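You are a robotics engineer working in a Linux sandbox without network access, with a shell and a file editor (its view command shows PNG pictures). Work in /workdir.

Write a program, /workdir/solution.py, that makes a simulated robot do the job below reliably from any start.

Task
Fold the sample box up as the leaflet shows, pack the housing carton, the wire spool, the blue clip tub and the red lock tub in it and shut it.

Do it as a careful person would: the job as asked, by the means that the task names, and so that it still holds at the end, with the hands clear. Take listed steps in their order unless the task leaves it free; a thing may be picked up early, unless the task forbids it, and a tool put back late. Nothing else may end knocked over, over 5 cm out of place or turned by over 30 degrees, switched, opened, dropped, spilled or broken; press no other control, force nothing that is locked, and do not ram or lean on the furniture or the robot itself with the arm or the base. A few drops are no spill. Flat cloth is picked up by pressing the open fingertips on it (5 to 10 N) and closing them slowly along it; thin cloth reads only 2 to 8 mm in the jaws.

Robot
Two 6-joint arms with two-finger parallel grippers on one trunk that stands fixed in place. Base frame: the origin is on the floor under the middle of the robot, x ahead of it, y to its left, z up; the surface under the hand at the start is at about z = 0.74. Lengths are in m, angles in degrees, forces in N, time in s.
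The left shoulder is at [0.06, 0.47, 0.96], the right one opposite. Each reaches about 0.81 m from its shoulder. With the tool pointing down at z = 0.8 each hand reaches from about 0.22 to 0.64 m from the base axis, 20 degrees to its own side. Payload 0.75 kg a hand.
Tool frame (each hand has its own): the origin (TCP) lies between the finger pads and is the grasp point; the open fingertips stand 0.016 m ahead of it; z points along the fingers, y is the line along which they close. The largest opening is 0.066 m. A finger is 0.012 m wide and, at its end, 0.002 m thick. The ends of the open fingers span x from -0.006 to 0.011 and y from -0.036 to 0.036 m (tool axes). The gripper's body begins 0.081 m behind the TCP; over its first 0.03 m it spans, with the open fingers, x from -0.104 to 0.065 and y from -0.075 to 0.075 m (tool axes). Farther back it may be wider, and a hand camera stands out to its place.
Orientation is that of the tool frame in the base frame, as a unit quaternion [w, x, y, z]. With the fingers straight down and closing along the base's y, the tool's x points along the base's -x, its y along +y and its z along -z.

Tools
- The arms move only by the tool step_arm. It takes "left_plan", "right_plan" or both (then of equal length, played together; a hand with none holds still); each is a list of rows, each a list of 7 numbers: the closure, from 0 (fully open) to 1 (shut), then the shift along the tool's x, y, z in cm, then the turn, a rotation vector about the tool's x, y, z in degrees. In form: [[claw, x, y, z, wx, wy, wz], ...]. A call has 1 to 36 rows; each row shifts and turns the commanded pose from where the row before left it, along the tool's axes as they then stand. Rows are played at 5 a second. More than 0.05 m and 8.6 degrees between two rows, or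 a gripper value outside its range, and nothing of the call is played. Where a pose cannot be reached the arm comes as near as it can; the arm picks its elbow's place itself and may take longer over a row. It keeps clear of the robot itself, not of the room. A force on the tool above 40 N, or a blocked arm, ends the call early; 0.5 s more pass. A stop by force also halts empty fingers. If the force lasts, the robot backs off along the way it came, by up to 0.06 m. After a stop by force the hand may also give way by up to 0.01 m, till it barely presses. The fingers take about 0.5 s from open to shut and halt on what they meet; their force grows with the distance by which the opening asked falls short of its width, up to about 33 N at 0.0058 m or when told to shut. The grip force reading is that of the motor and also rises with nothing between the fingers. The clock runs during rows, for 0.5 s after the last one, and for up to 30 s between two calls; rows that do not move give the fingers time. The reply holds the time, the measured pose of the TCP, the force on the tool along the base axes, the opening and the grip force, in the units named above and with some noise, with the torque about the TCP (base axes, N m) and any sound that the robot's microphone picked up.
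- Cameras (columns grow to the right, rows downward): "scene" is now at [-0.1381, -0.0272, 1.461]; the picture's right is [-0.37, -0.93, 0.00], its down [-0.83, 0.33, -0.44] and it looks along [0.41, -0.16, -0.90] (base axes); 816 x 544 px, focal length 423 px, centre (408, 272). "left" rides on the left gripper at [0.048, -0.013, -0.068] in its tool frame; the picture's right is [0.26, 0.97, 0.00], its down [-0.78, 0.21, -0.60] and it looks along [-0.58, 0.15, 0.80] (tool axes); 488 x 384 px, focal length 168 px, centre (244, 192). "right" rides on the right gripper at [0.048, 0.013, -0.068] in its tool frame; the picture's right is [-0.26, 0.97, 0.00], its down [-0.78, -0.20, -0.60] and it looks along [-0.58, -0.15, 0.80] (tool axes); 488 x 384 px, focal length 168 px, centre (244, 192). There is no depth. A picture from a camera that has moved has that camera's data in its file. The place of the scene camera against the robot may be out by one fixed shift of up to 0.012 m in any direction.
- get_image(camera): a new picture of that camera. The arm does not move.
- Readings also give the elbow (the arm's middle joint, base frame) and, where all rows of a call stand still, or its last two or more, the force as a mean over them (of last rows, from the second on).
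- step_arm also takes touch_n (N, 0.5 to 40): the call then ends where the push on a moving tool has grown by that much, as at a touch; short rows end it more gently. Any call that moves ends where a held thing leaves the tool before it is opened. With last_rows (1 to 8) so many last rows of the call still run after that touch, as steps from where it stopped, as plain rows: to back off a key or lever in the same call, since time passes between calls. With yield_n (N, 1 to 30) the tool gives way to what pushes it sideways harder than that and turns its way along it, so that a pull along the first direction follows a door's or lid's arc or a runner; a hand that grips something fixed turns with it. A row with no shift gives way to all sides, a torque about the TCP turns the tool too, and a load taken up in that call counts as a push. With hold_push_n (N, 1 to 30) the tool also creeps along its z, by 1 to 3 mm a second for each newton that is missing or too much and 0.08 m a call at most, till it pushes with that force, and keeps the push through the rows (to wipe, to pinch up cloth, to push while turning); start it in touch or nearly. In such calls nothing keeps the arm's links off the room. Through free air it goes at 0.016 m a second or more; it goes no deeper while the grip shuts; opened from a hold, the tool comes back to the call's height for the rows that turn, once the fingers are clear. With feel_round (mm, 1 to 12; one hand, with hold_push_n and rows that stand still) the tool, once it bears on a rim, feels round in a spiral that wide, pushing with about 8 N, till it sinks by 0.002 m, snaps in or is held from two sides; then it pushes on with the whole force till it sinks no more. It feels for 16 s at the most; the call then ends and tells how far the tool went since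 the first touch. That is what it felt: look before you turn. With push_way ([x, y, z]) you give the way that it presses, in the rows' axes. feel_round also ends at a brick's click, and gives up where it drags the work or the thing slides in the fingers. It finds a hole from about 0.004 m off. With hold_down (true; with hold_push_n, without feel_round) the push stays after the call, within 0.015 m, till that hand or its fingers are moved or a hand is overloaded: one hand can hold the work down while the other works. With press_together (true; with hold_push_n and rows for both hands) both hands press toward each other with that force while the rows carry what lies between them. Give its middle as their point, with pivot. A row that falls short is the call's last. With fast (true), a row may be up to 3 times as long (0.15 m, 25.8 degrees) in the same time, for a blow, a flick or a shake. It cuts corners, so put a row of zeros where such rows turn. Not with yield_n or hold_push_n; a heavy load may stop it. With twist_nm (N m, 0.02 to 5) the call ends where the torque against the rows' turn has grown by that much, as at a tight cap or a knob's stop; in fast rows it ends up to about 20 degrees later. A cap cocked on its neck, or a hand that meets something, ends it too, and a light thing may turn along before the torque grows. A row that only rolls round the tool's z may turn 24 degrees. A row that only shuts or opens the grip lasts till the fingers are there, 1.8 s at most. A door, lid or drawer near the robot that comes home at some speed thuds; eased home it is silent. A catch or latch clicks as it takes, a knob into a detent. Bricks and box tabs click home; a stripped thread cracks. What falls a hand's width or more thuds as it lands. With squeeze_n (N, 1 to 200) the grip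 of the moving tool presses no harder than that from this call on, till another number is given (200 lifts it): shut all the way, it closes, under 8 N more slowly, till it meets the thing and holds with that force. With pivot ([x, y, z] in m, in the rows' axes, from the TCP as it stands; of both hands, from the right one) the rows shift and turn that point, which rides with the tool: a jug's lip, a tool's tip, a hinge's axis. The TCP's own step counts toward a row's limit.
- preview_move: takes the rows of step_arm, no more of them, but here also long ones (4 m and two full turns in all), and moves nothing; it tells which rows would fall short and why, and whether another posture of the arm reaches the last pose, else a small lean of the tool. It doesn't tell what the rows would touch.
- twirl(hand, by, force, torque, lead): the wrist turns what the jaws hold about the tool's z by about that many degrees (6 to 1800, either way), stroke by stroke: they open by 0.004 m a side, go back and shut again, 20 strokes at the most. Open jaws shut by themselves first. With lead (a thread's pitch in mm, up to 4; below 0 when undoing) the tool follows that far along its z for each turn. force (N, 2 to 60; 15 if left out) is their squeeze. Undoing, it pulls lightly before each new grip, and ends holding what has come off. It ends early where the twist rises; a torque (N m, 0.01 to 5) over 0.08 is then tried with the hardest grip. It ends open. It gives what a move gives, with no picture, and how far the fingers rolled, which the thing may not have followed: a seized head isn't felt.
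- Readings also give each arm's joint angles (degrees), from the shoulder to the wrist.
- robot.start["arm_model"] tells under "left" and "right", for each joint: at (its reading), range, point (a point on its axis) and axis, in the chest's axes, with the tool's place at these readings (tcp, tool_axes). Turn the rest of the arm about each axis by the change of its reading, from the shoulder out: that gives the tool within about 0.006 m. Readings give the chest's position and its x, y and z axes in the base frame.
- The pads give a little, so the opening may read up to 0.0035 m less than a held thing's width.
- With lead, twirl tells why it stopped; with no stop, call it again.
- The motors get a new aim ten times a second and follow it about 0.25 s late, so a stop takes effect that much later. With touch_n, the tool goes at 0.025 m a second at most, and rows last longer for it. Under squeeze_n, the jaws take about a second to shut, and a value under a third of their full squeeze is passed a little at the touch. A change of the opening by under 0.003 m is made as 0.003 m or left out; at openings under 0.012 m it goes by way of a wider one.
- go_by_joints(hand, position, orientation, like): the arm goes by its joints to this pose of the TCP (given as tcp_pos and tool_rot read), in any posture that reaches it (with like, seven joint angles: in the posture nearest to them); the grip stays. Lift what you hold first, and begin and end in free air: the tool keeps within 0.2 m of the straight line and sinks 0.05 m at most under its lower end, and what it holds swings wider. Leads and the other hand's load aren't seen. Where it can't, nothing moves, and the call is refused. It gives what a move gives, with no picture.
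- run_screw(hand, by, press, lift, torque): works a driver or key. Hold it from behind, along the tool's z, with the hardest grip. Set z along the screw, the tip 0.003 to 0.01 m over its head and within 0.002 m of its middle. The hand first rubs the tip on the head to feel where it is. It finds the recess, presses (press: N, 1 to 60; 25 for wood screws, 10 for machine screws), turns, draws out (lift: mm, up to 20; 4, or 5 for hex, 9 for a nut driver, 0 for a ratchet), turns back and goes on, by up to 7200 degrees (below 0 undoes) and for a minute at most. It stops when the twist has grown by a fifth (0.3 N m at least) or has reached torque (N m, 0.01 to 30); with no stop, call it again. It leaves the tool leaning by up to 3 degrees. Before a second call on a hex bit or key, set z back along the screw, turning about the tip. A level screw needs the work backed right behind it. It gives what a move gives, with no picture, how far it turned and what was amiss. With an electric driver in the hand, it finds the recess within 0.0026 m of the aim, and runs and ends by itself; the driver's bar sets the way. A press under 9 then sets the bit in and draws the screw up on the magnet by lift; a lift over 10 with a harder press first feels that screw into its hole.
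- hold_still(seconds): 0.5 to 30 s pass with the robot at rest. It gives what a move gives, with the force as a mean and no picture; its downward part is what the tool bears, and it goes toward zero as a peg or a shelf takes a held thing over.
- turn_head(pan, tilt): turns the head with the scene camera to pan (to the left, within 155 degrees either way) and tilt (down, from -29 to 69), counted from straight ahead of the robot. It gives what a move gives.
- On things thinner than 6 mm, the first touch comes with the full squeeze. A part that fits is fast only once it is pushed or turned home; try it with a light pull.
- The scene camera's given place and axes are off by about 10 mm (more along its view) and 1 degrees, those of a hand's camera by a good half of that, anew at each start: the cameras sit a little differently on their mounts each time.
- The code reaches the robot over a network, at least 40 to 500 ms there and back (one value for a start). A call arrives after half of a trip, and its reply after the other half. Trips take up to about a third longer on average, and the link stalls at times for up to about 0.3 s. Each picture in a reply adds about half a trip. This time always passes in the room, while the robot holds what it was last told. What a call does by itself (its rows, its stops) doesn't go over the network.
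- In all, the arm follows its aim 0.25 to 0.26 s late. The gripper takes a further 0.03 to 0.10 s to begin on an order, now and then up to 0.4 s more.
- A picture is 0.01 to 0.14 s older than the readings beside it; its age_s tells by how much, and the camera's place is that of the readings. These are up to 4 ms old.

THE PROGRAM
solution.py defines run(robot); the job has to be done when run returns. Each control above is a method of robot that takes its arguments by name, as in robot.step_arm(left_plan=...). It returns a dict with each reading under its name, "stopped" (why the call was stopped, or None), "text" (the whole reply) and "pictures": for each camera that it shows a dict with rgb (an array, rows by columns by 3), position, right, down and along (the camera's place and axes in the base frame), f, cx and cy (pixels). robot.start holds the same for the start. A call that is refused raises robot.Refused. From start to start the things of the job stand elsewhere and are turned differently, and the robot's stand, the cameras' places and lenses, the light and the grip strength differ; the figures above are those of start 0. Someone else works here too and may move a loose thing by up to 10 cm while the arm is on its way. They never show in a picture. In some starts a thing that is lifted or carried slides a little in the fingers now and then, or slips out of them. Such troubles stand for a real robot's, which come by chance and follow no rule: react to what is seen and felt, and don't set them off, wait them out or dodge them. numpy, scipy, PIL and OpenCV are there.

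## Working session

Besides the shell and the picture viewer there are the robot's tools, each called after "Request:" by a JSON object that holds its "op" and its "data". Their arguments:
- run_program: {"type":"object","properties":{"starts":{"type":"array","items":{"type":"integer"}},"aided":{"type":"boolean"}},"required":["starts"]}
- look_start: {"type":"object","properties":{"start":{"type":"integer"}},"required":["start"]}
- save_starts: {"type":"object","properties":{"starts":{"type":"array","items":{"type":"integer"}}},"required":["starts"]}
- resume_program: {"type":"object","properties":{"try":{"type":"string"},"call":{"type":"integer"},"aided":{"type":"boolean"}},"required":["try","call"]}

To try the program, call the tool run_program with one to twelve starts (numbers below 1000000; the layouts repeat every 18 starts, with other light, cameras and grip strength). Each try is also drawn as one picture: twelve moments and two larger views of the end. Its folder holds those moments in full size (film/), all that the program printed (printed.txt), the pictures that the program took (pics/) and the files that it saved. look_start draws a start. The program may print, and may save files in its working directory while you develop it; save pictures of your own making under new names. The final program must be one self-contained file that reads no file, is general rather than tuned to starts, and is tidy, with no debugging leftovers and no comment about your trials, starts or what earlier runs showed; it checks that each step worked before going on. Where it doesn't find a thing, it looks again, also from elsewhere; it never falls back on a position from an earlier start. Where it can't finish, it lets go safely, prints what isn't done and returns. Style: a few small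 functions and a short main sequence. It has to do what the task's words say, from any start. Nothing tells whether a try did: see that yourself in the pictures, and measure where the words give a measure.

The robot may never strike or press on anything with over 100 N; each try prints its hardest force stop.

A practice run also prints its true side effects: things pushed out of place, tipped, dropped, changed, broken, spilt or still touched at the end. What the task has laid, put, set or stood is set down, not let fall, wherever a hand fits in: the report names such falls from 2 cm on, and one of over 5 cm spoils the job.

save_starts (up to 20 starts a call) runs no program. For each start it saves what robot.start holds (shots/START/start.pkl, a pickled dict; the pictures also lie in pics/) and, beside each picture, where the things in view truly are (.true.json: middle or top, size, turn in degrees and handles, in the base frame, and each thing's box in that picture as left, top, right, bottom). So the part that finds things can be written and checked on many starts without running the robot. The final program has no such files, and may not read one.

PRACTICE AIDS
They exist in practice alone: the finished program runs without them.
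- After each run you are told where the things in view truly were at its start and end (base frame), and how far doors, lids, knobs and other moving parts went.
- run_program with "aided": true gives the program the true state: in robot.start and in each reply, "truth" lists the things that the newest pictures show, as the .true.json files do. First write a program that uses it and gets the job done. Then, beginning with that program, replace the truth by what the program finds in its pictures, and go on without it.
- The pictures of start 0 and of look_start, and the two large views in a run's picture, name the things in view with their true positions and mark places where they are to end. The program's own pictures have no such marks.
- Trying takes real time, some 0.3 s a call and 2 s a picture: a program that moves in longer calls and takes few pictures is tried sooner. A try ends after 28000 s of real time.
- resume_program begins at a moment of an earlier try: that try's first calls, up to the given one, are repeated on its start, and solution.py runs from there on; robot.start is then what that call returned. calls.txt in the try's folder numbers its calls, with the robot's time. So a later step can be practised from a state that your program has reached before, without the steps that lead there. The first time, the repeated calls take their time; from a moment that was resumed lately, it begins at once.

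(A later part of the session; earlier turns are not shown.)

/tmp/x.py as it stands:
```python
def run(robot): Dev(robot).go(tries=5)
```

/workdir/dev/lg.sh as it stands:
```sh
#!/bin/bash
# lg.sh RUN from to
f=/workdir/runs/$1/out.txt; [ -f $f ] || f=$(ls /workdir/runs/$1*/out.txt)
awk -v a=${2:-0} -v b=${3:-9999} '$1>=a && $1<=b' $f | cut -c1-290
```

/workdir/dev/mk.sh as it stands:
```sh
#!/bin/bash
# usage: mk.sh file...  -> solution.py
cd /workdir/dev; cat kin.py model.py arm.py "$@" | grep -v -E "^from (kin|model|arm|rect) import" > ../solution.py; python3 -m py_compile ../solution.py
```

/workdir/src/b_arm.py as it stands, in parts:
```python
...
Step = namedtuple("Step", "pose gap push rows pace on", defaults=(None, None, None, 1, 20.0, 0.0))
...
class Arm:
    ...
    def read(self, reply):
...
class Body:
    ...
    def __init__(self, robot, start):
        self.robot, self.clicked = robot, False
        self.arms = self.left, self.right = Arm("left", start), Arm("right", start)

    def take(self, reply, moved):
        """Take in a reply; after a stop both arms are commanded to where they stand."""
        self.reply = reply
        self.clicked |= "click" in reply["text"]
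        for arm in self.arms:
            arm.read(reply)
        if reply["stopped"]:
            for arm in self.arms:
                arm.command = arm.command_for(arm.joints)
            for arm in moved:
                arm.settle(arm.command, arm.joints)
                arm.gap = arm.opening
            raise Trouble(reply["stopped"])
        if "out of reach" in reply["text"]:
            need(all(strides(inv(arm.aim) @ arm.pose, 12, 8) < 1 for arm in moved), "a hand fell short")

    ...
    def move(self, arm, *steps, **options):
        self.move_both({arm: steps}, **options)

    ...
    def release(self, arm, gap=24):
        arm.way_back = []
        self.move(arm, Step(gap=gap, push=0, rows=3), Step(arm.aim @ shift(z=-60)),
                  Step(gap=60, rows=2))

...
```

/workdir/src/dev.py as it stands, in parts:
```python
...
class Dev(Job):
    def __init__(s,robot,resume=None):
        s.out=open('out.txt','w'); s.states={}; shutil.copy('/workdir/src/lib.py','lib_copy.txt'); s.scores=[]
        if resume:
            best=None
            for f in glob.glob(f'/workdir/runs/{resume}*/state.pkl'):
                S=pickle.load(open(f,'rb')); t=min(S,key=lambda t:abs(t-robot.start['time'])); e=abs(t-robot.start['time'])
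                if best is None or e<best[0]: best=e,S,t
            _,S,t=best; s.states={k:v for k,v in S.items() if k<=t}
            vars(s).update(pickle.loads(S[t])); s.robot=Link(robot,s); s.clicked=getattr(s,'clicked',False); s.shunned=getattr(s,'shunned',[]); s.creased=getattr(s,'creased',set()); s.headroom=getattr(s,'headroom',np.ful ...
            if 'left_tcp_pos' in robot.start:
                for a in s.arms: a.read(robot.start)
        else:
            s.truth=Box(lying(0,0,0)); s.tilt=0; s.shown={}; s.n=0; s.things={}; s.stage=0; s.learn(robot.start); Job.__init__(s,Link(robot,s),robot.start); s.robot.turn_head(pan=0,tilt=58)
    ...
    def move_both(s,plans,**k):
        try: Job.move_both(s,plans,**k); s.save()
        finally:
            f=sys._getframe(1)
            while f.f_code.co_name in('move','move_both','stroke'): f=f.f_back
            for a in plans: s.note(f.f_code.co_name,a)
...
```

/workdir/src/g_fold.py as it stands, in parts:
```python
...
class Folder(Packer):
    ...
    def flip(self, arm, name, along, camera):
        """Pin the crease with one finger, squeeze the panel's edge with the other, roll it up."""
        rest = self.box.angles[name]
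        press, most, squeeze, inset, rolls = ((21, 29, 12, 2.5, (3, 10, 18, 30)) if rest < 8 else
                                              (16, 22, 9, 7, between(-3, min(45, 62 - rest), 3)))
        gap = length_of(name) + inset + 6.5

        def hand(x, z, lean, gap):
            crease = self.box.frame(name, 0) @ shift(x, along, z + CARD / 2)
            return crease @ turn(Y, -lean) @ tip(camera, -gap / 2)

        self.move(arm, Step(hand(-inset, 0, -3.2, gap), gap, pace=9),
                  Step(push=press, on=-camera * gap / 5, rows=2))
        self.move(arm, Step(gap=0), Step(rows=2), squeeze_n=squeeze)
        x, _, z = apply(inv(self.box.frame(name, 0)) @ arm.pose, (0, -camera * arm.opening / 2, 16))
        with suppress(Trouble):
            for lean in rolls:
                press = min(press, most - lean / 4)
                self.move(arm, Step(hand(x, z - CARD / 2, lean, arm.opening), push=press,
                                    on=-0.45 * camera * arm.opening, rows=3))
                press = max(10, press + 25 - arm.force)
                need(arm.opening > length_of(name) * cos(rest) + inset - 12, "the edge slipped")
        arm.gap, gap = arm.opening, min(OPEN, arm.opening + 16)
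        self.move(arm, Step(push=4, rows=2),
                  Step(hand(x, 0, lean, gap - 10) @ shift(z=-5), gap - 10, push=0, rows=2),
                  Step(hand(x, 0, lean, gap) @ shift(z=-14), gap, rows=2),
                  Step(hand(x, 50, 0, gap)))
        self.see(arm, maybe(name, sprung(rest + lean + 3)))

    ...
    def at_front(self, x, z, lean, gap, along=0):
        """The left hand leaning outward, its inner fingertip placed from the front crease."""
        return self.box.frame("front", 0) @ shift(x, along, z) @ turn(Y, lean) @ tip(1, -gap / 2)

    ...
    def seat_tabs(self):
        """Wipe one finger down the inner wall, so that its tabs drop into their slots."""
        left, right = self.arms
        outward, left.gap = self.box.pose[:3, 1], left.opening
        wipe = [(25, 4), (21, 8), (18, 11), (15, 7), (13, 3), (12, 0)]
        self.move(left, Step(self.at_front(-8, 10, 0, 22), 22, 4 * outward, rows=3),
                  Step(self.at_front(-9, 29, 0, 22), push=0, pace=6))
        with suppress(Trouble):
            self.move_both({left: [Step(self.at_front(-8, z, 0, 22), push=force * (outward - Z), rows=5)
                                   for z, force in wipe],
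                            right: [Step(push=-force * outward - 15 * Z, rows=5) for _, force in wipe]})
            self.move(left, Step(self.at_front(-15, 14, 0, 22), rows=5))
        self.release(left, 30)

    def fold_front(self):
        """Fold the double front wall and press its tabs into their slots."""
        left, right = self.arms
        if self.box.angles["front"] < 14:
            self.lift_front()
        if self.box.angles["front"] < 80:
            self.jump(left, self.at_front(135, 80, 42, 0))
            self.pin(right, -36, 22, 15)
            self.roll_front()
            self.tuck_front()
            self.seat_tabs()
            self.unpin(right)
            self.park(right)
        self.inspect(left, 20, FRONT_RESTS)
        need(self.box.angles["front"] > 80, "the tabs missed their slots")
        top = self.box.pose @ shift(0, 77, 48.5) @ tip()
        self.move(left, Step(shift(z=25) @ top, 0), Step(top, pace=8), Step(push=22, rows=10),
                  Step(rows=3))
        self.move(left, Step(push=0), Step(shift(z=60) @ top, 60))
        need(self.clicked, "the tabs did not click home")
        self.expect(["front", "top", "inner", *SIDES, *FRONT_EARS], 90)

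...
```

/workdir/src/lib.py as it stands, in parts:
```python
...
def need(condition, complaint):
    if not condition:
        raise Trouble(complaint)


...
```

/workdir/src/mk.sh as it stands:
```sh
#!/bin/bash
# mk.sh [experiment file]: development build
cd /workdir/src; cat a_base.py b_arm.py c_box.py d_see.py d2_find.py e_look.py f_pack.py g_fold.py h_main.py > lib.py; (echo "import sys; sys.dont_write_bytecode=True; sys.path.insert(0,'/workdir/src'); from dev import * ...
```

Request:
{"op": "run_program", "data": {"starts": [7], "aided": true}}

```text
start 7: the program ran to its end; ended at 631 s after 269 calls; force stops 1, the hardest at 40 N; side effects: none; picture: runs/074_start7/film.png
truly, at the start (base frame, m): sample box middle [0.517, -0.185, 0.741], turned -180.0 degrees; housing carton middle [0.325, -0.167, 0.751], turned 40.0 degrees; sample box inside top [0.517, -0.187, 0.743], turned -180.0 degrees; wire spool middle [0.434, 0.085, 0.751], turned 128.0 degrees; blue clip tub middle [0.531, 0.151, 0.751], turned 6.0 degrees; red lock tub middle [0.447, 0.165, 0.751], turned 1.0 degrees; sample box right front ear middle [0.406, -0.078, 0.741], turned to -0.0 degrees (shut 90.0, open 0.0); sample box inner wall middle [0.516, -0.027, 0.741], turned to 0.0 degrees (shut 90.0, open 0.0); sample box right side middle [0.406, -0.186, 0.741], turned to 0.0 degrees (shut 90.0, open 0.0); sample box wall top middle [0.516, -0.053, 0.741], turned to -0.0 degrees (shut 90.0, open 0.0); sample box right back ear middle [0.407, -0.29, 0.741], turned to 0.0 degrees (shut 90.0, open 0.0); sample box front wall middle [0.516, -0.08, 0.741], turned to -0.0 degrees (shut 90.0, open 0.0); black test lead middle [0.348, 0.329, 0.743]; black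 lead plug middle [0.467, 0.306, 0.746], turned -90.0 degrees; sample box back wall middle [0.517, -0.291, 0.741], turned to -0.0 degrees (shut 90.0, open 0.0); sample box right lid wing middle [0.417, -0.394, 0.741], turned to 0.0 degrees (shut 90.0, open 0.0)
truly, at the end (base frame, m): sample box middle [0.343, -0.03, 0.742], turned 177.0 degrees; housing carton middle [0.541, -0.548, 0.751], turned -9.0 degrees; sample box inside top [0.343, -0.031, 0.743], turned 177.0 degrees; wire spool middle [0.513, 0.226, 0.751], turned 145.0 degrees; blue clip tub middle [0.531, 0.151, 0.751], turned 6.0 degrees; red lock tub middle [0.457, 0.179, 0.751], turned 3.0 degrees; red test lead middle [0.348, 0.427, 0.743]; sample box lid flap middle [0.33, -0.33, 0.742], turned to 0.1 degrees (shut 90.0, open 0.0); black test lead middle [0.348, 0.329, 0.743]; sample box right lid wing middle [0.234, -0.233, 0.742], turned to 0.3 degrees (shut 90.0, open 0.0); sample box lid middle [0.334, -0.235, 0.741], turned to 0.3 degrees (shut 90.0, open 0.0); red lead plug middle [0.467, 0.404, 0.746], turned -90.0 degrees; red lead plug middle [0.467, 0.45, 0.746], turned -90.0 degrees; black lead plug middle [0.467, 0.352, 0.746], turned -90.0 degrees; green lead plug middle [0.467, 0.502, 0.746], turned -90.0 degrees; black lead plug middle [0.467, 0.306, 0.746], turned -90.0 degrees
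truly, parts that move: sample box right front ear turns from 90 (shut) to 0 (open) degrees: -0 at the start, -21.3 to 145.6 on the way, 89.6 at the end; sample box inner wall turns from 90 (shut) to 0 (open) degrees: 0 at the start, 0 to 108.1 on the way, 88.6 at the end; sample box right side turns from 90 (shut) to 0 (open) degrees: 0 at the start, 0 to 145.8 on the way, 89.2 at the end; sample box wall top turns from 90 (shut) to 0 (open) degrees: -0 at the start, -0.3 to 97.6 on the way, 90.6 at the end; sample box right back ear turns from 90 (shut) to 0 (open) degrees: 0 at the start, -21.6 to 156.6 on the way, 89.7 at the end; sample box front wall turns from 90 (shut) to 0 (open) degrees: -0 at the start, -1.1 to 90.9 on the way, 89.4 at the end; sample box back wall turns from 90 (shut) to 0 (open) degrees: -0 at the start, -4.3 to 0.5 on the way, -0.3 at the end; sample box right lid wing turns from 90 (shut) to 0 (open) degrees: 0 at the start, 0 to 0.3 on the way, 0.3 at the end
done 8 631
```

```bash
cd /workdir; grep -h "square_s\|carry\|roll_fro\|tuck\|seat\|TROUB\|release.*[nf]s=" runs/074*/out.txt | cut -c1-150
```

```text
102 carry r 87,-49,17 e -1,-1,-1 g2/33 F18 @=398,-148,-1
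103 release r 91,-51,77 e 1,-2,-1 g60/0 F8 fs=77 @=398,-147,-1
136 carry r -88,-42,23 e -0,-1,-1 g2/33 F10 @=339,-35,-1(2, 1)
137 release r -90,-43,81 e -0,-1,-2 g60/0 F8 ns=77 @=339,-35,-1
171 square_s r -55,-25,15 e -4,-2,3 g14/6 F21 ns=146 nfe=-21 nbe=-22 @=340,-35,-1
172 square_s r -89,-26,33 e 0,-3,-3 g2/33 F19 ns=88 nfe=-8 nbe=-8
173 release r -92,-24,97 e -0,-1,0 g60/0 F8 ns=86
180 square_s r 56,-21,16 e 3,-1,4 g14/5 F13 fs=142 ffe=-12 fbe=-13 @=336,-35,-2
181 square_s r 88,-20,33 e -3,-1,-3 g2/33 F26 fs=87 ffe=-1 fbe=-1 @=337,-35,-2(0, 1)
182 release r 93,-19,95 e 1,-0,-1 g60/0 F9 fs=84 @=337,-35,-2
217 release l 58,85,86 e -0,3,0 g60/0 F7 fs=84
241 release r -92,-26,85 e -1,0,1 g60/0 F8 ns=86
248 roll_fro l -5,112,74 e -2,-5,-0 g0/26 F3 front=66 top=6 inner=5 @=335,-36,-2
249 roll_fro l -5,77,63 e -3,-3,1 g38/0 F14 ffe=94 nfe=96 front=91 top=24 inner=13
250 roll_fro l -6,74,57 e -3,-5,4 g46/2 F15 top=36
251 roll_fro l -5,79,46 e -2,-3,2 g51/2 F12 ffe=96 nfe=93 top=53 inner=11
252 roll_fro l -5,84,34 e -2,1,-1 g51/2 F15 fs=89 ns=89 ffe=89 nfe=89 front=83 top=91
253 tuck_fro l -2,68,27 e 1,2,0 g42/1 F15 ffe=91 nfe=91 front=86 inner=23
254 tuck_fro l -3,72,20 e -0,2,-2 g36/1 F14 front=88 top=98 inner=40
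255 tuck_fro l -6,73,10 e -3,0,-4 g30/1 F13 inner=58
256 tuck_fro l -6,74,11 e -3,-2,-1 g18/21 F19 top=84 inner=81 @=335,-35,-2
257 tuck_fro l -7,79,12 e -3,-1,2 g8/23 F14 front=90 top=72 inner=108 @=335,-36,-3
258 seat_tab l -3,84,27 e -1,0,-3 g22/0 F9 top=78 inner=101 @=334,-34,-2
259 seat_tab l -1,91,23 e 0,0,0 g34/0 F7 top=81 inner=98 @=335,-34,-2 heard: click, click stopped in row 16 (left hand): the force on the tool passed 
259 seat_tab r -1,-44,4 e 0,0,0 g0/23 F7  heard: click, click stopped in row 16 (left hand): the force on the tool passed its limit 
```

```bash
cd /workdir/src; python3 - <<'P'
def sub(f,a,b):
    s=open(f).read(); assert s.count(a)==1,(f,a,s.count(a)); open(f,'w').write(s.replace(a,b))
s=open('g_fold.py').read()
a=s.index('        wipe = [(25'); b=s.index('        self.release(left, 30)\n\n    def fold_front')
s=s[:a]+'''        with suppress(Trouble):
            self.move(left, Step(self.at_front(-8, 10, 0, 22), 22, 4 * outward, rows=3),
                      Step(self.at_front(-9, 29, 0, 22), push=0, pace=6))
            for z, force in [(25, 4), (21, 8), (18, 11), (15, 7), (13, 3), (12, 0)]:
                if self.clicks < 2:
                    self.move_both({
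                        left: [Step(self.at_front(-8, z, 0, 22), push=force * (outward - Z), rows=4)],
                        right: [Step(push=-force * outward - 15 * Z, rows=4)]})
            self.move(right, Step(push=15))
'''+s[b:]
open('g_fold.py','w').write(s)
sub('g_fold.py','need(self.clicked,','need(self.clicks,')
sub('b_arm.py','self.robot, self.clicked = robot, False','self.robot, self.clicks = robot, 0')
sub('b_arm.py','self.clicked |= "click" in reply["text"]','self.clicks += reply["text"].count("click")')
sub('dev.py',"s.clicked=getattr(s,'clicked',False)","s.clicks=getattr(s,'clicks',0)")
P
grep -n "click" ../dev/dry2.py ../dev/fake.py; grep -n "def seat_tabs" -A18 g_fold.py; bash mk.sh /tmp/x.py
```

```text
../dev/dry2.py:27:        if d and d[0] is FRONT_RESTS: s.box=s.box.bent(**d[0][-1]); s.clicked=True
290:    def seat_tabs(self):
291-        """Wipe one finger down the inner wall, so that its tabs drop into their slots."""
292-        left, right = self.arms
293-        outward, left.gap = self.box.pose[:3, 1], left.opening
294-        with suppress(Trouble):
295-            self.move(left, Step(self.at_front(-8, 10, 0, 22), 22, 4 * outward, rows=3),
296-                      Step(self.at_front(-9, 29, 0, 22), push=0, pace=6))
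297-            for z, force in [(25, 4), (21, 8), (18, 11), (15, 7), (13, 3), (12, 0)]:
298-                if self.clicks < 2:
299-                    self.move_both({
300-                        left: [Step(self.at_front(-8, z, 0, 22), push=force * (outward - Z), rows=4)],
301-                        right: [Step(push=-force * outward - 15 * Z, rows=4)]})
302-            self.move(right, Step(push=15))
303-        self.release(left, 30)
304-
305-    def fold_front(self):
306-        """Fold the double front wall and press its tabs into their slots."""
307-        left, right = self.arms
308-        if self.box.angles["front"] < 14:
```

```bash
cd /workdir/src; python3 - <<'P'
def sub(f,a,b):
    s=open(f).read(); assert s.count(a)==1,(f,a,s.count(a)); open(f,'w').write(s.replace(a,b))
sub('g_fold.py','''            for z, force in [(25, 4), (21, 8), (18, 11), (15, 7), (13, 3), (12, 0)]:
''','''            for x, z, force in [(-8, 25, 4), (-8, 21, 8), (-8, 18, 11), (-8, 15, 7), (-8, 13, 2), (-15, 14, 0)]:
''')
sub('g_fold.py','Step(self.at_front(-8, z, 0, 22), push=force','Step(self.at_front(x, z, 0, 22), push=force')
sub('../dev/dry2.py','s.clicked=True','s.clicks=2')
P
bash mk.sh /tmp/x.py
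```

```text
(no output)
```

Request:
{"op": "run_program", "data": {"starts": [13,14,20], "aided": true}}

```text
start 13: the program ran to its end; ended at 911 s after 410 calls; force stops 2, the hardest at 42 N; side effects: none; picture: runs/075_start13/film.png
truly, at the start (base frame, m): sample box middle [0.341, -0.224, 0.741], turned 162.0 degrees; housing carton middle [0.438, 0.169, 0.751], turned 164.0 degrees; sample box inside top [0.34, -0.225, 0.743], turned 162.0 degrees; wire spool middle [0.418, 0.062, 0.751], turned 60.0 degrees; blue clip tub middle [0.501, 0.067, 0.751], turned 32.0 degrees; red lock tub middle [0.292, 0.16, 0.751], turned 157.0 degrees; black test lead middle [0.348, 0.279, 0.743]; black lead plug middle [0.467, 0.256, 0.746], turned -90.0 degrees; black lead plug middle [0.467, 0.302, 0.746], turned -90.0 degrees; sample box front wall middle [0.373, -0.124, 0.741], turned to -0.0 degrees (shut 90.0, open 0.0); sample box right front ear middle [0.269, -0.087, 0.741], turned to -0.0 degrees (shut 90.0, open 0.0); sample box wall top middle [0.382, -0.098, 0.741], turned to -0.0 degrees (shut 90.0, open 0.0); red lead plug middle [0.467, 0.354, 0.746], turned -90.0 degrees; sample box inner wall middle [0.39, -0.073, 0.741], turned to 0.0 degrees (shut 90.0, open 0.0); sample box right side middle [0.236, -0.189, 0.741], turned to 0.0 degrees (shut 90.0, open 0.0); red test lead middle [0.348, 0.377, 0.743]
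truly, at the end (base frame, m): sample box middle [0.339, -0.029, 0.741], turned 177.0 degrees; housing carton middle [0.307, 0.003, 0.754], turned 87.0 degrees; sample box inside top [0.339, -0.031, 0.743], turned 177.0 degrees; wire spool middle [0.367, -0.064, 0.754], turned 36.0 degrees; blue clip tub middle [0.303, -0.062, 0.754], turned -18.0 degrees; red lock tub middle [0.372, -0.002, 0.754], turned 119.0 degrees; red test lead middle [0.348, 0.377, 0.743]; black test lead middle [0.348, 0.279, 0.743]; red lead plug middle [0.467, 0.4, 0.746], turned -90.0 degrees; green lead plug middle [0.467, 0.452, 0.746], turned -90.0 degrees; red lead plug middle [0.467, 0.354, 0.746], turned -90.0 degrees; black lead plug middle [0.467, 0.302, 0.746], turned -90.0 degrees; black lead plug middle [0.467, 0.256, 0.746], turned -90.0 degrees; sample box right back ear middle [0.275, -0.105, 0.765], turned to 89.4 degrees (shut 90.0, open 0.0); orange t-shirt middle [0.411, -0.699, 0.77], its own corners (two of the hem, then the upper outer ends) [[0.357, -0.717, 0.741], [0.369, -0.654, 0.741], [0.398, -0.603, 0.741], [0.457, -0.721, 0.745]], the middle of its top edge [0.4, -0.646, 0.771], 21% lying open; sample box back wall middle [0.335, -0.112, 0.765], turned to 87.3 degrees (shut 90.0, open 0.0)
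truly, parts that move: sample box front wall turns from 90 (shut) to 0 (open) degrees: -0 at the start, -1.5 to 91 on the way, 89.4 at the end; sample box right front ear turns from 90 (shut) to 0 (open) degrees: -0 at the start, -21.3 to 145.6 on the way, 89.6 at the end; sample box wall top turns from 90 (shut) to 0 (open) degrees: -0 at the start, -0.4 to 97.2 on the way, 89.2 at the end; sample box inner wall turns from 90 (shut) to 0 (open) degrees: 0 at the start, 0 to 109.3 on the way, 89.9 at the end; sample box right side turns from 90 (shut) to 0 (open) degrees: 0 at the start, 0 to 145.8 on the way, 89.2 at the end; sample box left front ear turns from 90 (shut) to 0 (open) degrees: -0 at the start, -14.5 to 142.6 on the way, 89.6 at the end; sample box left side turns from 90 (shut) to 0 (open) degrees: 0 at the start, 0 to 143.1 on the way, 89.2 at the end; sample box back wall turns from 90 (shut) to 0 (open) degrees: -0 at the start, -2.2 to 90.5 on the way, 87.3 at the end
106 fold up the near side : stopped in row 1 (right hand): the force on the tool passed its limit at 40 N (the readings are from after the stop); the commanded pose is now the measured one
124 fold up the near side : stopped in row 2 (right hand): the force on the tool passed its limit at 42 N (the readings are from after the stop); the commanded pose is now the measured one
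done 11 911

start 14: the program ran to its end; ended at 874 s after 409 calls; force stops 2, the hardest at 41 N; side effects: none; picture: runs/075_start14/film.png
truly, at the start (base frame, m): sample box middle [0.377, -0.211, 0.741], turned 145.0 degrees; housing carton middle [0.513, 0.103, 0.751], turned -119.0 degrees; sample box inside top [0.376, -0.212, 0.743], turned 145.0 degrees; wire spool middle [0.378, 0.039, 0.751], turned 30.0 degrees; blue clip tub middle [0.432, 0.174, 0.751], turned -150.0 degrees; red lock tub middle [0.276, 0.058, 0.751], turned 143.0 degrees; sample box right side middle [0.287, -0.148, 0.741], turned to 0.0 degrees (shut 90.0, open 0.0); black test lead middle [0.348, 0.279, 0.743]; sample box right front ear middle [0.348, -0.06, 0.741], turned to -0.0 degrees (shut 90.0, open 0.0); black lead plug middle [0.467, 0.256, 0.746], turned -90.0 degrees; sample box front wall middle [0.437, -0.125, 0.741], turned to -0.0 degrees (shut 90.0, open 0.0); sample box right back ear middle [0.227, -0.234, 0.741], turned to 0.0 degrees (shut 90.0, open 0.0); sample box wall top middle [0.453, -0.102, 0.741], turned to -0.0 degrees (shut 90.0, open 0.0); sample box back wall middle [0.317, -0.297, 0.741], turned to -0.0 degrees (shut 90.0, open 0.0); sample box inner wall middle [0.468, -0.081, 0.741], turned to 0.0 degrees (shut 90.0, open 0.0); black lead plug middle [0.467, 0.302, 0.746], turned -90.0 degrees
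truly, at the end (base frame, m): sample box middle [0.265, 0.1, 0.741], turned 177.0 degrees; housing carton middle [0.235, 0.067, 0.754], turned -97.0 degrees; sample box inside top [0.265, 0.099, 0.743], turned 177.0 degrees; wire spool middle [0.306, 0.055, 0.754], turned -29.0 degrees; blue clip tub middle [0.242, 0.116, 0.754], turned 158.0 degrees; red lock tub middle [0.309, 0.102, 0.754], turned 113.0 degrees; sample box right side middle [0.18, 0.105, 0.765], turned to 91.6 degrees (shut 90.0, open 0.0); sample box right lid wing middle [0.176, -0.019, 0.846], turned to 87.6 degrees (shut 90.0, open 0.0); sample box right back ear middle [0.202, 0.026, 0.764], turned to 91.9 degrees (shut 90.0, open 0.0); sample box lid middle [0.258, -0.04, 0.838], turned to 48.5 degrees (shut 90.0, open 0.0); sample box wall top middle [0.27, 0.179, 0.789], turned to 88.8 degrees (shut 90.0, open 0.0); sample box back wall middle [0.26, -0.002, 0.753], turned to 28.3 degrees (shut 90.0, open 0.0); sample box inner wall middle [0.27, 0.175, 0.765], turned to 90.3 degrees (shut 90.0, open 0.0); sample box lid flap middle [0.258, -0.041, 0.922], turned to 72.4 degrees (shut 90.0, open 0.0); sample box front wall middle [0.27, 0.182, 0.765], turned to 89.4 degrees (shut 90.0, open 0.0); sample box left back ear middle [0.321, 0.019, 0.765], turned to 89.9 degrees (shut 90.0, open 0.0)
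truly, parts that move: sample box right side turns from 90 (shut) to 0 (open) degrees: 0 at the start, 0 to 146.6 on the way, 91.6 at the end; sample box right front ear turns from 90 (shut) to 0 (open) degrees: -0 at the start, -23.3 to 145.9 on the way, 89.6 at the end; sample box front wall turns from 90 (shut) to 0 (open) degrees: -0 at the start, -1 to 90.9 on the way, 89.4 at the end; sample box right back ear turns from 90 (shut) to 0 (open) degrees: 0 at the start, -23.7 to 157 on the way, 91.9 at the end; sample box wall top turns from 90 (shut) to 0 (open) degrees: -0 at the start, -0.3 to 97.7 on the way, 88.8 at the end; sample box back wall turns from 90 (shut) to 0 (open) degrees: -0 at the start, -3 to 90.6 on the way, 28.3 at the end; sample box inner wall turns from 90 (shut) to 0 (open) degrees: 0 at the start, 0 to 108.9 on the way, 90.3 at the end; sample box left side turns from 90 (shut) to 0 (open) degrees: 0 at the start, 0 to 141.8 on the way, 89.1 at the end
367 shut the lid : the box is not where it should be
376 shut the lid : stopped (right hand): the force on the tool passed its limit at 41 N (the readings are from after the stop); the commanded pose is now the measured one
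385 shut the lid : stopped (right hand): the force on the tool passed its limit at 40 N (the readings are from after the stop); the commanded pose is now the measured one
397 shut the lid : a hand fell short
409 shut the lid : a hand fell short
failed 10 enough

start 20: the program ran to its end; ended at 516 s after 229 calls; force stops 0; side effects: sample box inner is still touched; sample box right side is still touched; picture: runs/075_start20/film.png
truly, at the start (base frame, m): sample box middle [0.5, -0.327, 0.741], turned 139.0 degrees; housing carton middle [0.476, 0.084, 0.751], turned -108.0 degrees; sample box inside top [0.499, -0.328, 0.743], turned 139.0 degrees; wire spool middle [0.47, -0.047, 0.751], turned 18.0 degrees; blue clip tub middle [0.369, 0.044, 0.751], turned -155.0 degrees; red lock tub middle [0.601, -0.091, 0.751], turned 124.0 degrees; sample box back wall middle [0.431, -0.406, 0.741], turned to -0.0 degrees (shut 90.0, open 0.0); sample box left back ear middle [0.515, -0.478, 0.741], turned to 0.0 degrees (shut 90.0, open 0.0); sample box right back ear middle [0.348, -0.334, 0.741], turned to 0.0 degrees (shut 90.0, open 0.0); sample box lid middle [0.366, -0.482, 0.741], turned to -0.0 degrees (shut 90.0, open 0.0); sample box left side middle [0.583, -0.399, 0.741], turned to 0.0 degrees (shut 90.0, open 0.0); sample box right side middle [0.417, -0.255, 0.741], turned to 0.0 degrees (shut 90.0, open 0.0); sample box left lid wing middle [0.439, -0.55, 0.741], turned to 0.0 degrees (shut 90.0, open 0.0); sample box right lid wing middle [0.288, -0.419, 0.741], turned to 0.0 degrees (shut 90.0, open 0.0); black test lead middle [0.448, 0.229, 0.743]; sample box front wall middle [0.569, -0.247, 0.741], turned to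 -0.0 degrees (shut 90.0, open 0.0)
truly, at the end (base frame, m): sample box middle [0.38, -0.019, 0.741], turned 179.0 degrees; housing carton middle [0.525, 0.086, 0.751], turned -39.0 degrees; sample box inside top [0.38, -0.021, 0.743], turned 179.0 degrees; wire spool middle [0.576, 0.136, 0.751], turned 36.0 degrees; blue clip tub middle [0.505, 0.158, 0.751], turned -136.0 degrees; red lock tub middle [0.561, -0.526, 0.751], turned 103.0 degrees; sample box inner wall middle [0.383, 0.14, 0.741], turned to 0.2 degrees (shut 90.0, open 0.0); sample box right side middle [0.292, -0.017, 0.765], turned to 86.7 degrees (shut 90.0, open 0.0); sample box wall top middle [0.383, 0.113, 0.741], turned to -0.2 degrees (shut 90.0, open 0.0); sample box front wall middle [0.382, 0.086, 0.741], turned to -0.0 degrees (shut 90.0, open 0.0); sample box right back ear middle [0.289, -0.122, 0.765], turned to -0.3 degrees (shut 90.0, open 0.0); black test lead middle [0.448, 0.229, 0.743]; sample box right front ear middle [0.294, 0.09, 0.765], turned to -0.8 degrees (shut 90.0, open 0.0); sample box left front ear middle [0.474, 0.086, 0.764], turned to -1.1 degrees (shut 90.0, open 0.0); sample box back wall middle [0.377, -0.124, 0.741], turned to 0.0 degrees (shut 90.0, open 0.0); sample box right lid wing middle [0.275, -0.225, 0.742], turned to 0.1 degrees (shut 90.0, open 0.0)
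truly, parts that move: sample box back wall turns from 90 (shut) to 0 (open) degrees: -0 at the start, -1 to 0.4 on the way, 0 at the end; sample box left back ear turns from 90 (shut) to 0 (open) degrees: 0 at the start, -1.4 to 0.2 on the way, -1.2 at the end; sample box right back ear turns from 90 (shut) to 0 (open) degrees: 0 at the start, -0.4 to 0.4 on the way, -0.3 at the end; sample box lid turns from 90 (shut) to 0 (open) degrees: -0 at the start, -0.5 to 0.2 on the way, -0 at the end; sample box left side turns from 90 (shut) to 0 (open) degrees: 0 at the start, 0 to 135.4 on the way, 76.9 at the end; sample box right side turns from 90 (shut) to 0 (open) degrees: 0 at the start, 0 to 134.6 on the way, 86.7 at the end; sample box left lid wing turns from 90 (shut) to 0 (open) degrees: 0 at the start, 0 to 0 on the way, 0 at the end; sample box right lid wing turns from 90 (shut) to 0 (open) degrees: 0 at the start, 0 to 0.1 on the way, 0.1 at the end
157 square the sides and fold in the back ears : the right hand cannot reach [344. -45. 769.]
175 square the sides and fold in the back ears : the right hand cannot reach [345. -45. 769.]
193 square the sides and fold in the back ears : the right hand cannot reach [343. -45. 771.]
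211 square the sides and fold in the back ears : the right hand cannot reach [343. -45. 771.]
229 square the sides and fold in the back ears : the right hand cannot reach [343. -45. 771.]
failed 5 enough
```

```bash
cd /workdir; bash dev/lg.sh 075_start14 350 380 | cut -c1-170; echo; bash dev/lg.sh 075_start13 98 125 | grep -v "fit\|LET\|let_go\|release"| cut -c1-110
```

```text
351 push_lid r 3,-43,93 e 2,1,4 g0/21 F12 back=90 lid=40 hc@=300,-59,3 ws@=365,-64,3 rlt@=370,-3,3
352 push_lid l -2,115,72 e -1,1,-2 g0/21 F15 lid=42 ws@=365,-65,3 rlt@=371,-3,3
353 push_lid r 2,-30,73 e 1,-1,3 g0/21 F14 lid=62
354 push_lid l 1,67,82 e 1,1,1 g0/21 F14 lid=64 flap=100
355 push_lid r 1,-26,62 e 1,0,2 g0/21 F12 lid=74 flap=95 rlt@=371,-4,3
355 push_lid l 0,74,56 e 1,2,0 g0/21 F5 
356 push_lid r 1,-25,61 e 2,1,6 g0/21 F21 @=339,-29,-5 hc@=301,-59,3 ws@=366,-64,3 bct@=307,5,3 rlt@=371,-3,3
357 push_lid l -4,119,61 e -2,1,-1 g0/22 F13 @=339,-28,-5 hc@=301,-58,3 bct@=308,5,3
358 push_lid r 0,-27,69 e 1,1,2 g0/21 F7 lid=68 flap=72 @=340,-26,-5 hc@=302,-56,3 ws@=367,-61,3 bct@=308,7,3 rlt@=372,0,3
359 unpin r -1,-55,166 e -0,-1,-0 g0/21 F8 lid=50 @=342,0,-5 hc@=304,-30,3 ws@=369,-36,3 bct@=310,34,3 rlt@=374,26,3
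361 jump l lid=44
363 shut l -3,44,116 e -1,1,-3 g60/0 F8 back=50
366 shut r 52,-155,160 e 2,2,10 g66/0 F2 
367 fit r s0.16 -1.2,-27.1,-0.0 -0.0,0.0,0.6 ns=94/89 back=45/50 flap=88/72
367 TROUBLE the box is not where it should be see<shut<attempt
367 LET GO
368 release r 37,-204,186 e -1,0,2 g60/0 F12 
369 let_go r 38,-205,276 e 0,-0,1 g60/0 F9 
371 fit scene s0.70 0.2,2.3,-0.1 0.2,0.0,1.1 ns=94/89 back=87/50 lid=91/44 flap=88/72
373 fit r s0.84 -1.5,2.2,0.2 0.0,0.1,0.0 ns=94/89 flap=64/72
375 fit scene s0.84 -0.0,3.0,-0.6 -0.2,0.0,-0.2 ns=94/89 flap=64/72
376 jump r nbe=99 back=21 lid=87 @=317,56,-5 hc@=281,25,3 ws@=345,15,3 bct@=288,76,3 rlt@=351,67,3
376 TROUBLE stopped (right hand): the force on the tool passed its limit at 41 N (the readings are from after the stop); the commanded pose is now the measured one jump<j
376 LET GO
377 release r -36,-94,222 e -1,-4,0 g60/0 F7 nbe=92 back=42 lid=48 @=316,56,-5 hc@=280,25,3
378 let_go r -36,-93,309 e -1,-3,-3 g60/0 F21 
380 fit scene s0.78 -2.4,1.1,1.8 -0.1,-0.3,-0.3 ns=94/89 back=46/42 lid=44/48 flap=64/72

98 flip r -116,-41,-0 e -2,-2,0 g56/0 F27 
99 flip r -111,-41,-0 e 1,-1,0 g45/10 F28 @=397,-169,-1
100 flip r -111,-41,2 e -0,-1,0 g45/10 F22 ns=6
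101 flip r -111,-41,5 e -0,-1,0 g45/11 F27 ns=13
102 flip r -100,-42,5 e 7,-2,-3 r 0,-2,1 g24/0 F18 ns=1 @=394,-169,-1
103 flip r -104,-39,47 e -1,-0,-4 g39/0 F13 @=392,-170,-1
105 flip r -115,-42,-0 e -1,-2,0 g56/0 F34 
106 flip r -111,-41,-0 e 0,0,0 g48/1 F2 @=391,-170,-1 stopped in row 1 (right hand): the force on the tool pas
106 TROUBLE stopped in row 1 (right hand): the force on the tool passed its limit at 40 N (the readings are fr
116 fold_sid r -114,-39,47 e -1,-1,1 g66/0 F7 
118 flip r -116,-42,-0 e -2,-2,1 g56/0 F30 
119 flip r -111,-41,0 e -0,-2,1 g46/10 F29 @=390,-170,-1
120 flip r -111,-41,3 e -0,-1,0 g46/11 F22 ns=8
121 flip r -110,-41,5 e 0,-1,-0 g46/10 F29 ns=14
122 flip r -109,-41,8 e -0,-1,-0 g45/11 F28 ns=22
123 flip r -108,-40,13 e 0,-1,-0 g45/10 F34 ns=33 @=391,-170,-1
124 flip r -110,-41,15 e 0,0,0 g49/0 F1 ns=11 stopped in row 2 (right hand): the force on the tool passed its 
124 TROUBLE stopped in row 2 (right hand): the force on the tool passed its limit at 42 N (the readings are fr
```

View /workdir/runs/075_start14/film.png

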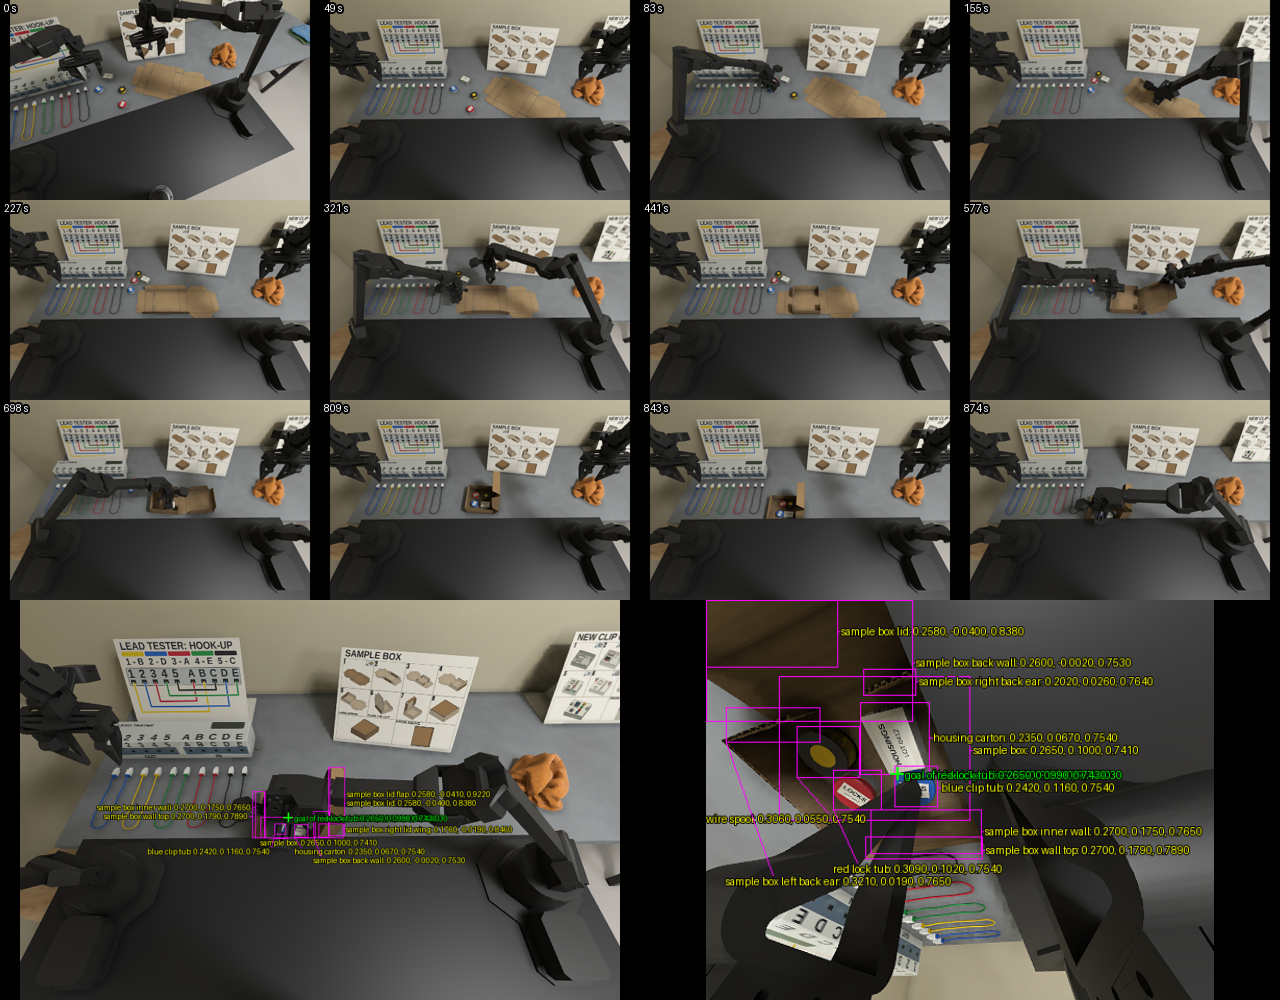

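```bash
cd /workdir; for r in 067_start0 067_start16 070_start9 071_start12 072_start22 072_start10 075_start13 075_start14; do echo $r; grep "push_lid" runs/$r/out.txt | tail -8 | sed -E 's/ (hc|ws|bct|rlt)@=[^ ]*//g; s/push_lid //; s/ g0\/[0-9]*//' | cut -d' ' -f2- | awk 'NR==2||NR==3||NR==4||NR==5||NR==6||NR==8' | tr '\n' '|' | cut -c1-330; echo; done
```

```text
067_start0
r 8,-29,72 e -1,-0,1 F15 |l 7,66,81 e -1,-1,0 F12 |r 8,-24,63 e -0,1,2 F12 |l 9,73,57 e 1,1,0 F5 |r 9,-24,55 e 0,0,-0 F7 |r 7,-23,68 e -1,0,0 F8 lid=89 flap=90|

067_start16
r 4,-29,73 e 0,-0,3 F13 lid=64|l 4,68,81 e 0,0,1 F15 flap=100|r 4,-24,62 e 0,0,2 F15 lid=75 flap=96|l 5,74,56 e 1,1,-0 F6 |r 4,-24,54 e 1,0,-2 F9 lid=86 flap=92|r 2,-22,66 e -1,1,-1 F8 lid=88 @=332,-26,-1|

070_start9
r -4,-32,73 e 1,-1,3 F12 lid=62|l -2,66,81 e 2,2,0 F11 lid=65 flap=109|r -3,-28,62 e 1,-0,2 F12 lid=75 flap=102|l -2,73,55 e 2,3,-2 F4 |r -4,-28,53 e 1,-2,-2 F13 back=87 lid=87 flap=90 @=332,-24,-1|r -4,-27,66 e -0,-0,-0 F8 lid=90|

071_start12
r -2,-34,73 e 2,1,3 F16 lid=64|l -1,61,80 e 1,1,-0 F14 flap=103 @=355,-19,-2|r -2,-31,63 e 2,2,3 F10 lid=75 flap=99|l -1,66,55 e 1,0,-1 F4 |r -2,-31,56 e 2,-0,0 F8 back=87 lid=86 flap=91 @=355,-20,-2|r -2,-28,68 e 1,3,1 F11 lid=92 flap=88|

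072_start22
r 2,-32,72 e 1,0,1 F15 lid=64|l 3,65,81 e 2,1,0 F14 flap=105|r 1,-29,62 e 1,0,2 F14 lid=75 flap=102|l 2,70,56 e 1,1,-1 F5 |r 1,-28,55 e 1,-1,-0 F10 lid=84 flap=96|r -0,-27,66 e -1,0,-1 F9 back=87 lid=89 flap=90|

072_start10
r -2,-31,72 e 1,0,2 F12 lid=64|l -1,66,81 e 2,1,0 F14 flap=101|r -2,-26,62 e 1,1,2 F11 lid=76 flap=95|l -2,72,56 e 1,2,-0 F6 |r -2,-27,55 e 1,-1,-0 F8 back=87 lid=87 flap=91|r -3,-26,67 e -0,0,0 F7 lid=90 flap=89|

075_start13
r 0,-27,74 e 1,-0,4 F13 lid=63 @=339,-29,-3|l -2,71,82 e 0,1,1 F14 flap=102|r 0,-22,63 e 1,1,2 F11 lid=75 flap=97|l -2,77,55 e 0,2,-1 F6 |r -0,-22,56 e 1,1,1 F8 back=88 lid=84 flap=92|r -2,-21,66 e -1,0,-1 F9 lid=89 flap=90|

075_start14
r 2,-30,73 e 1,-1,3 F14 lid=62|l 1,67,82 e 1,1,1 F14 lid=64 flap=100|r 1,-26,62 e 1,0,2 F12 lid=74 flap=95|l 0,74,56 e 1,2,0 F5 |r 1,-25,61 e 2,1,6 F21 @=339,-29,-5|r 0,-27,69 e 1,1,2 F7 lid=68 flap=72 @=340,-26,-5|
```

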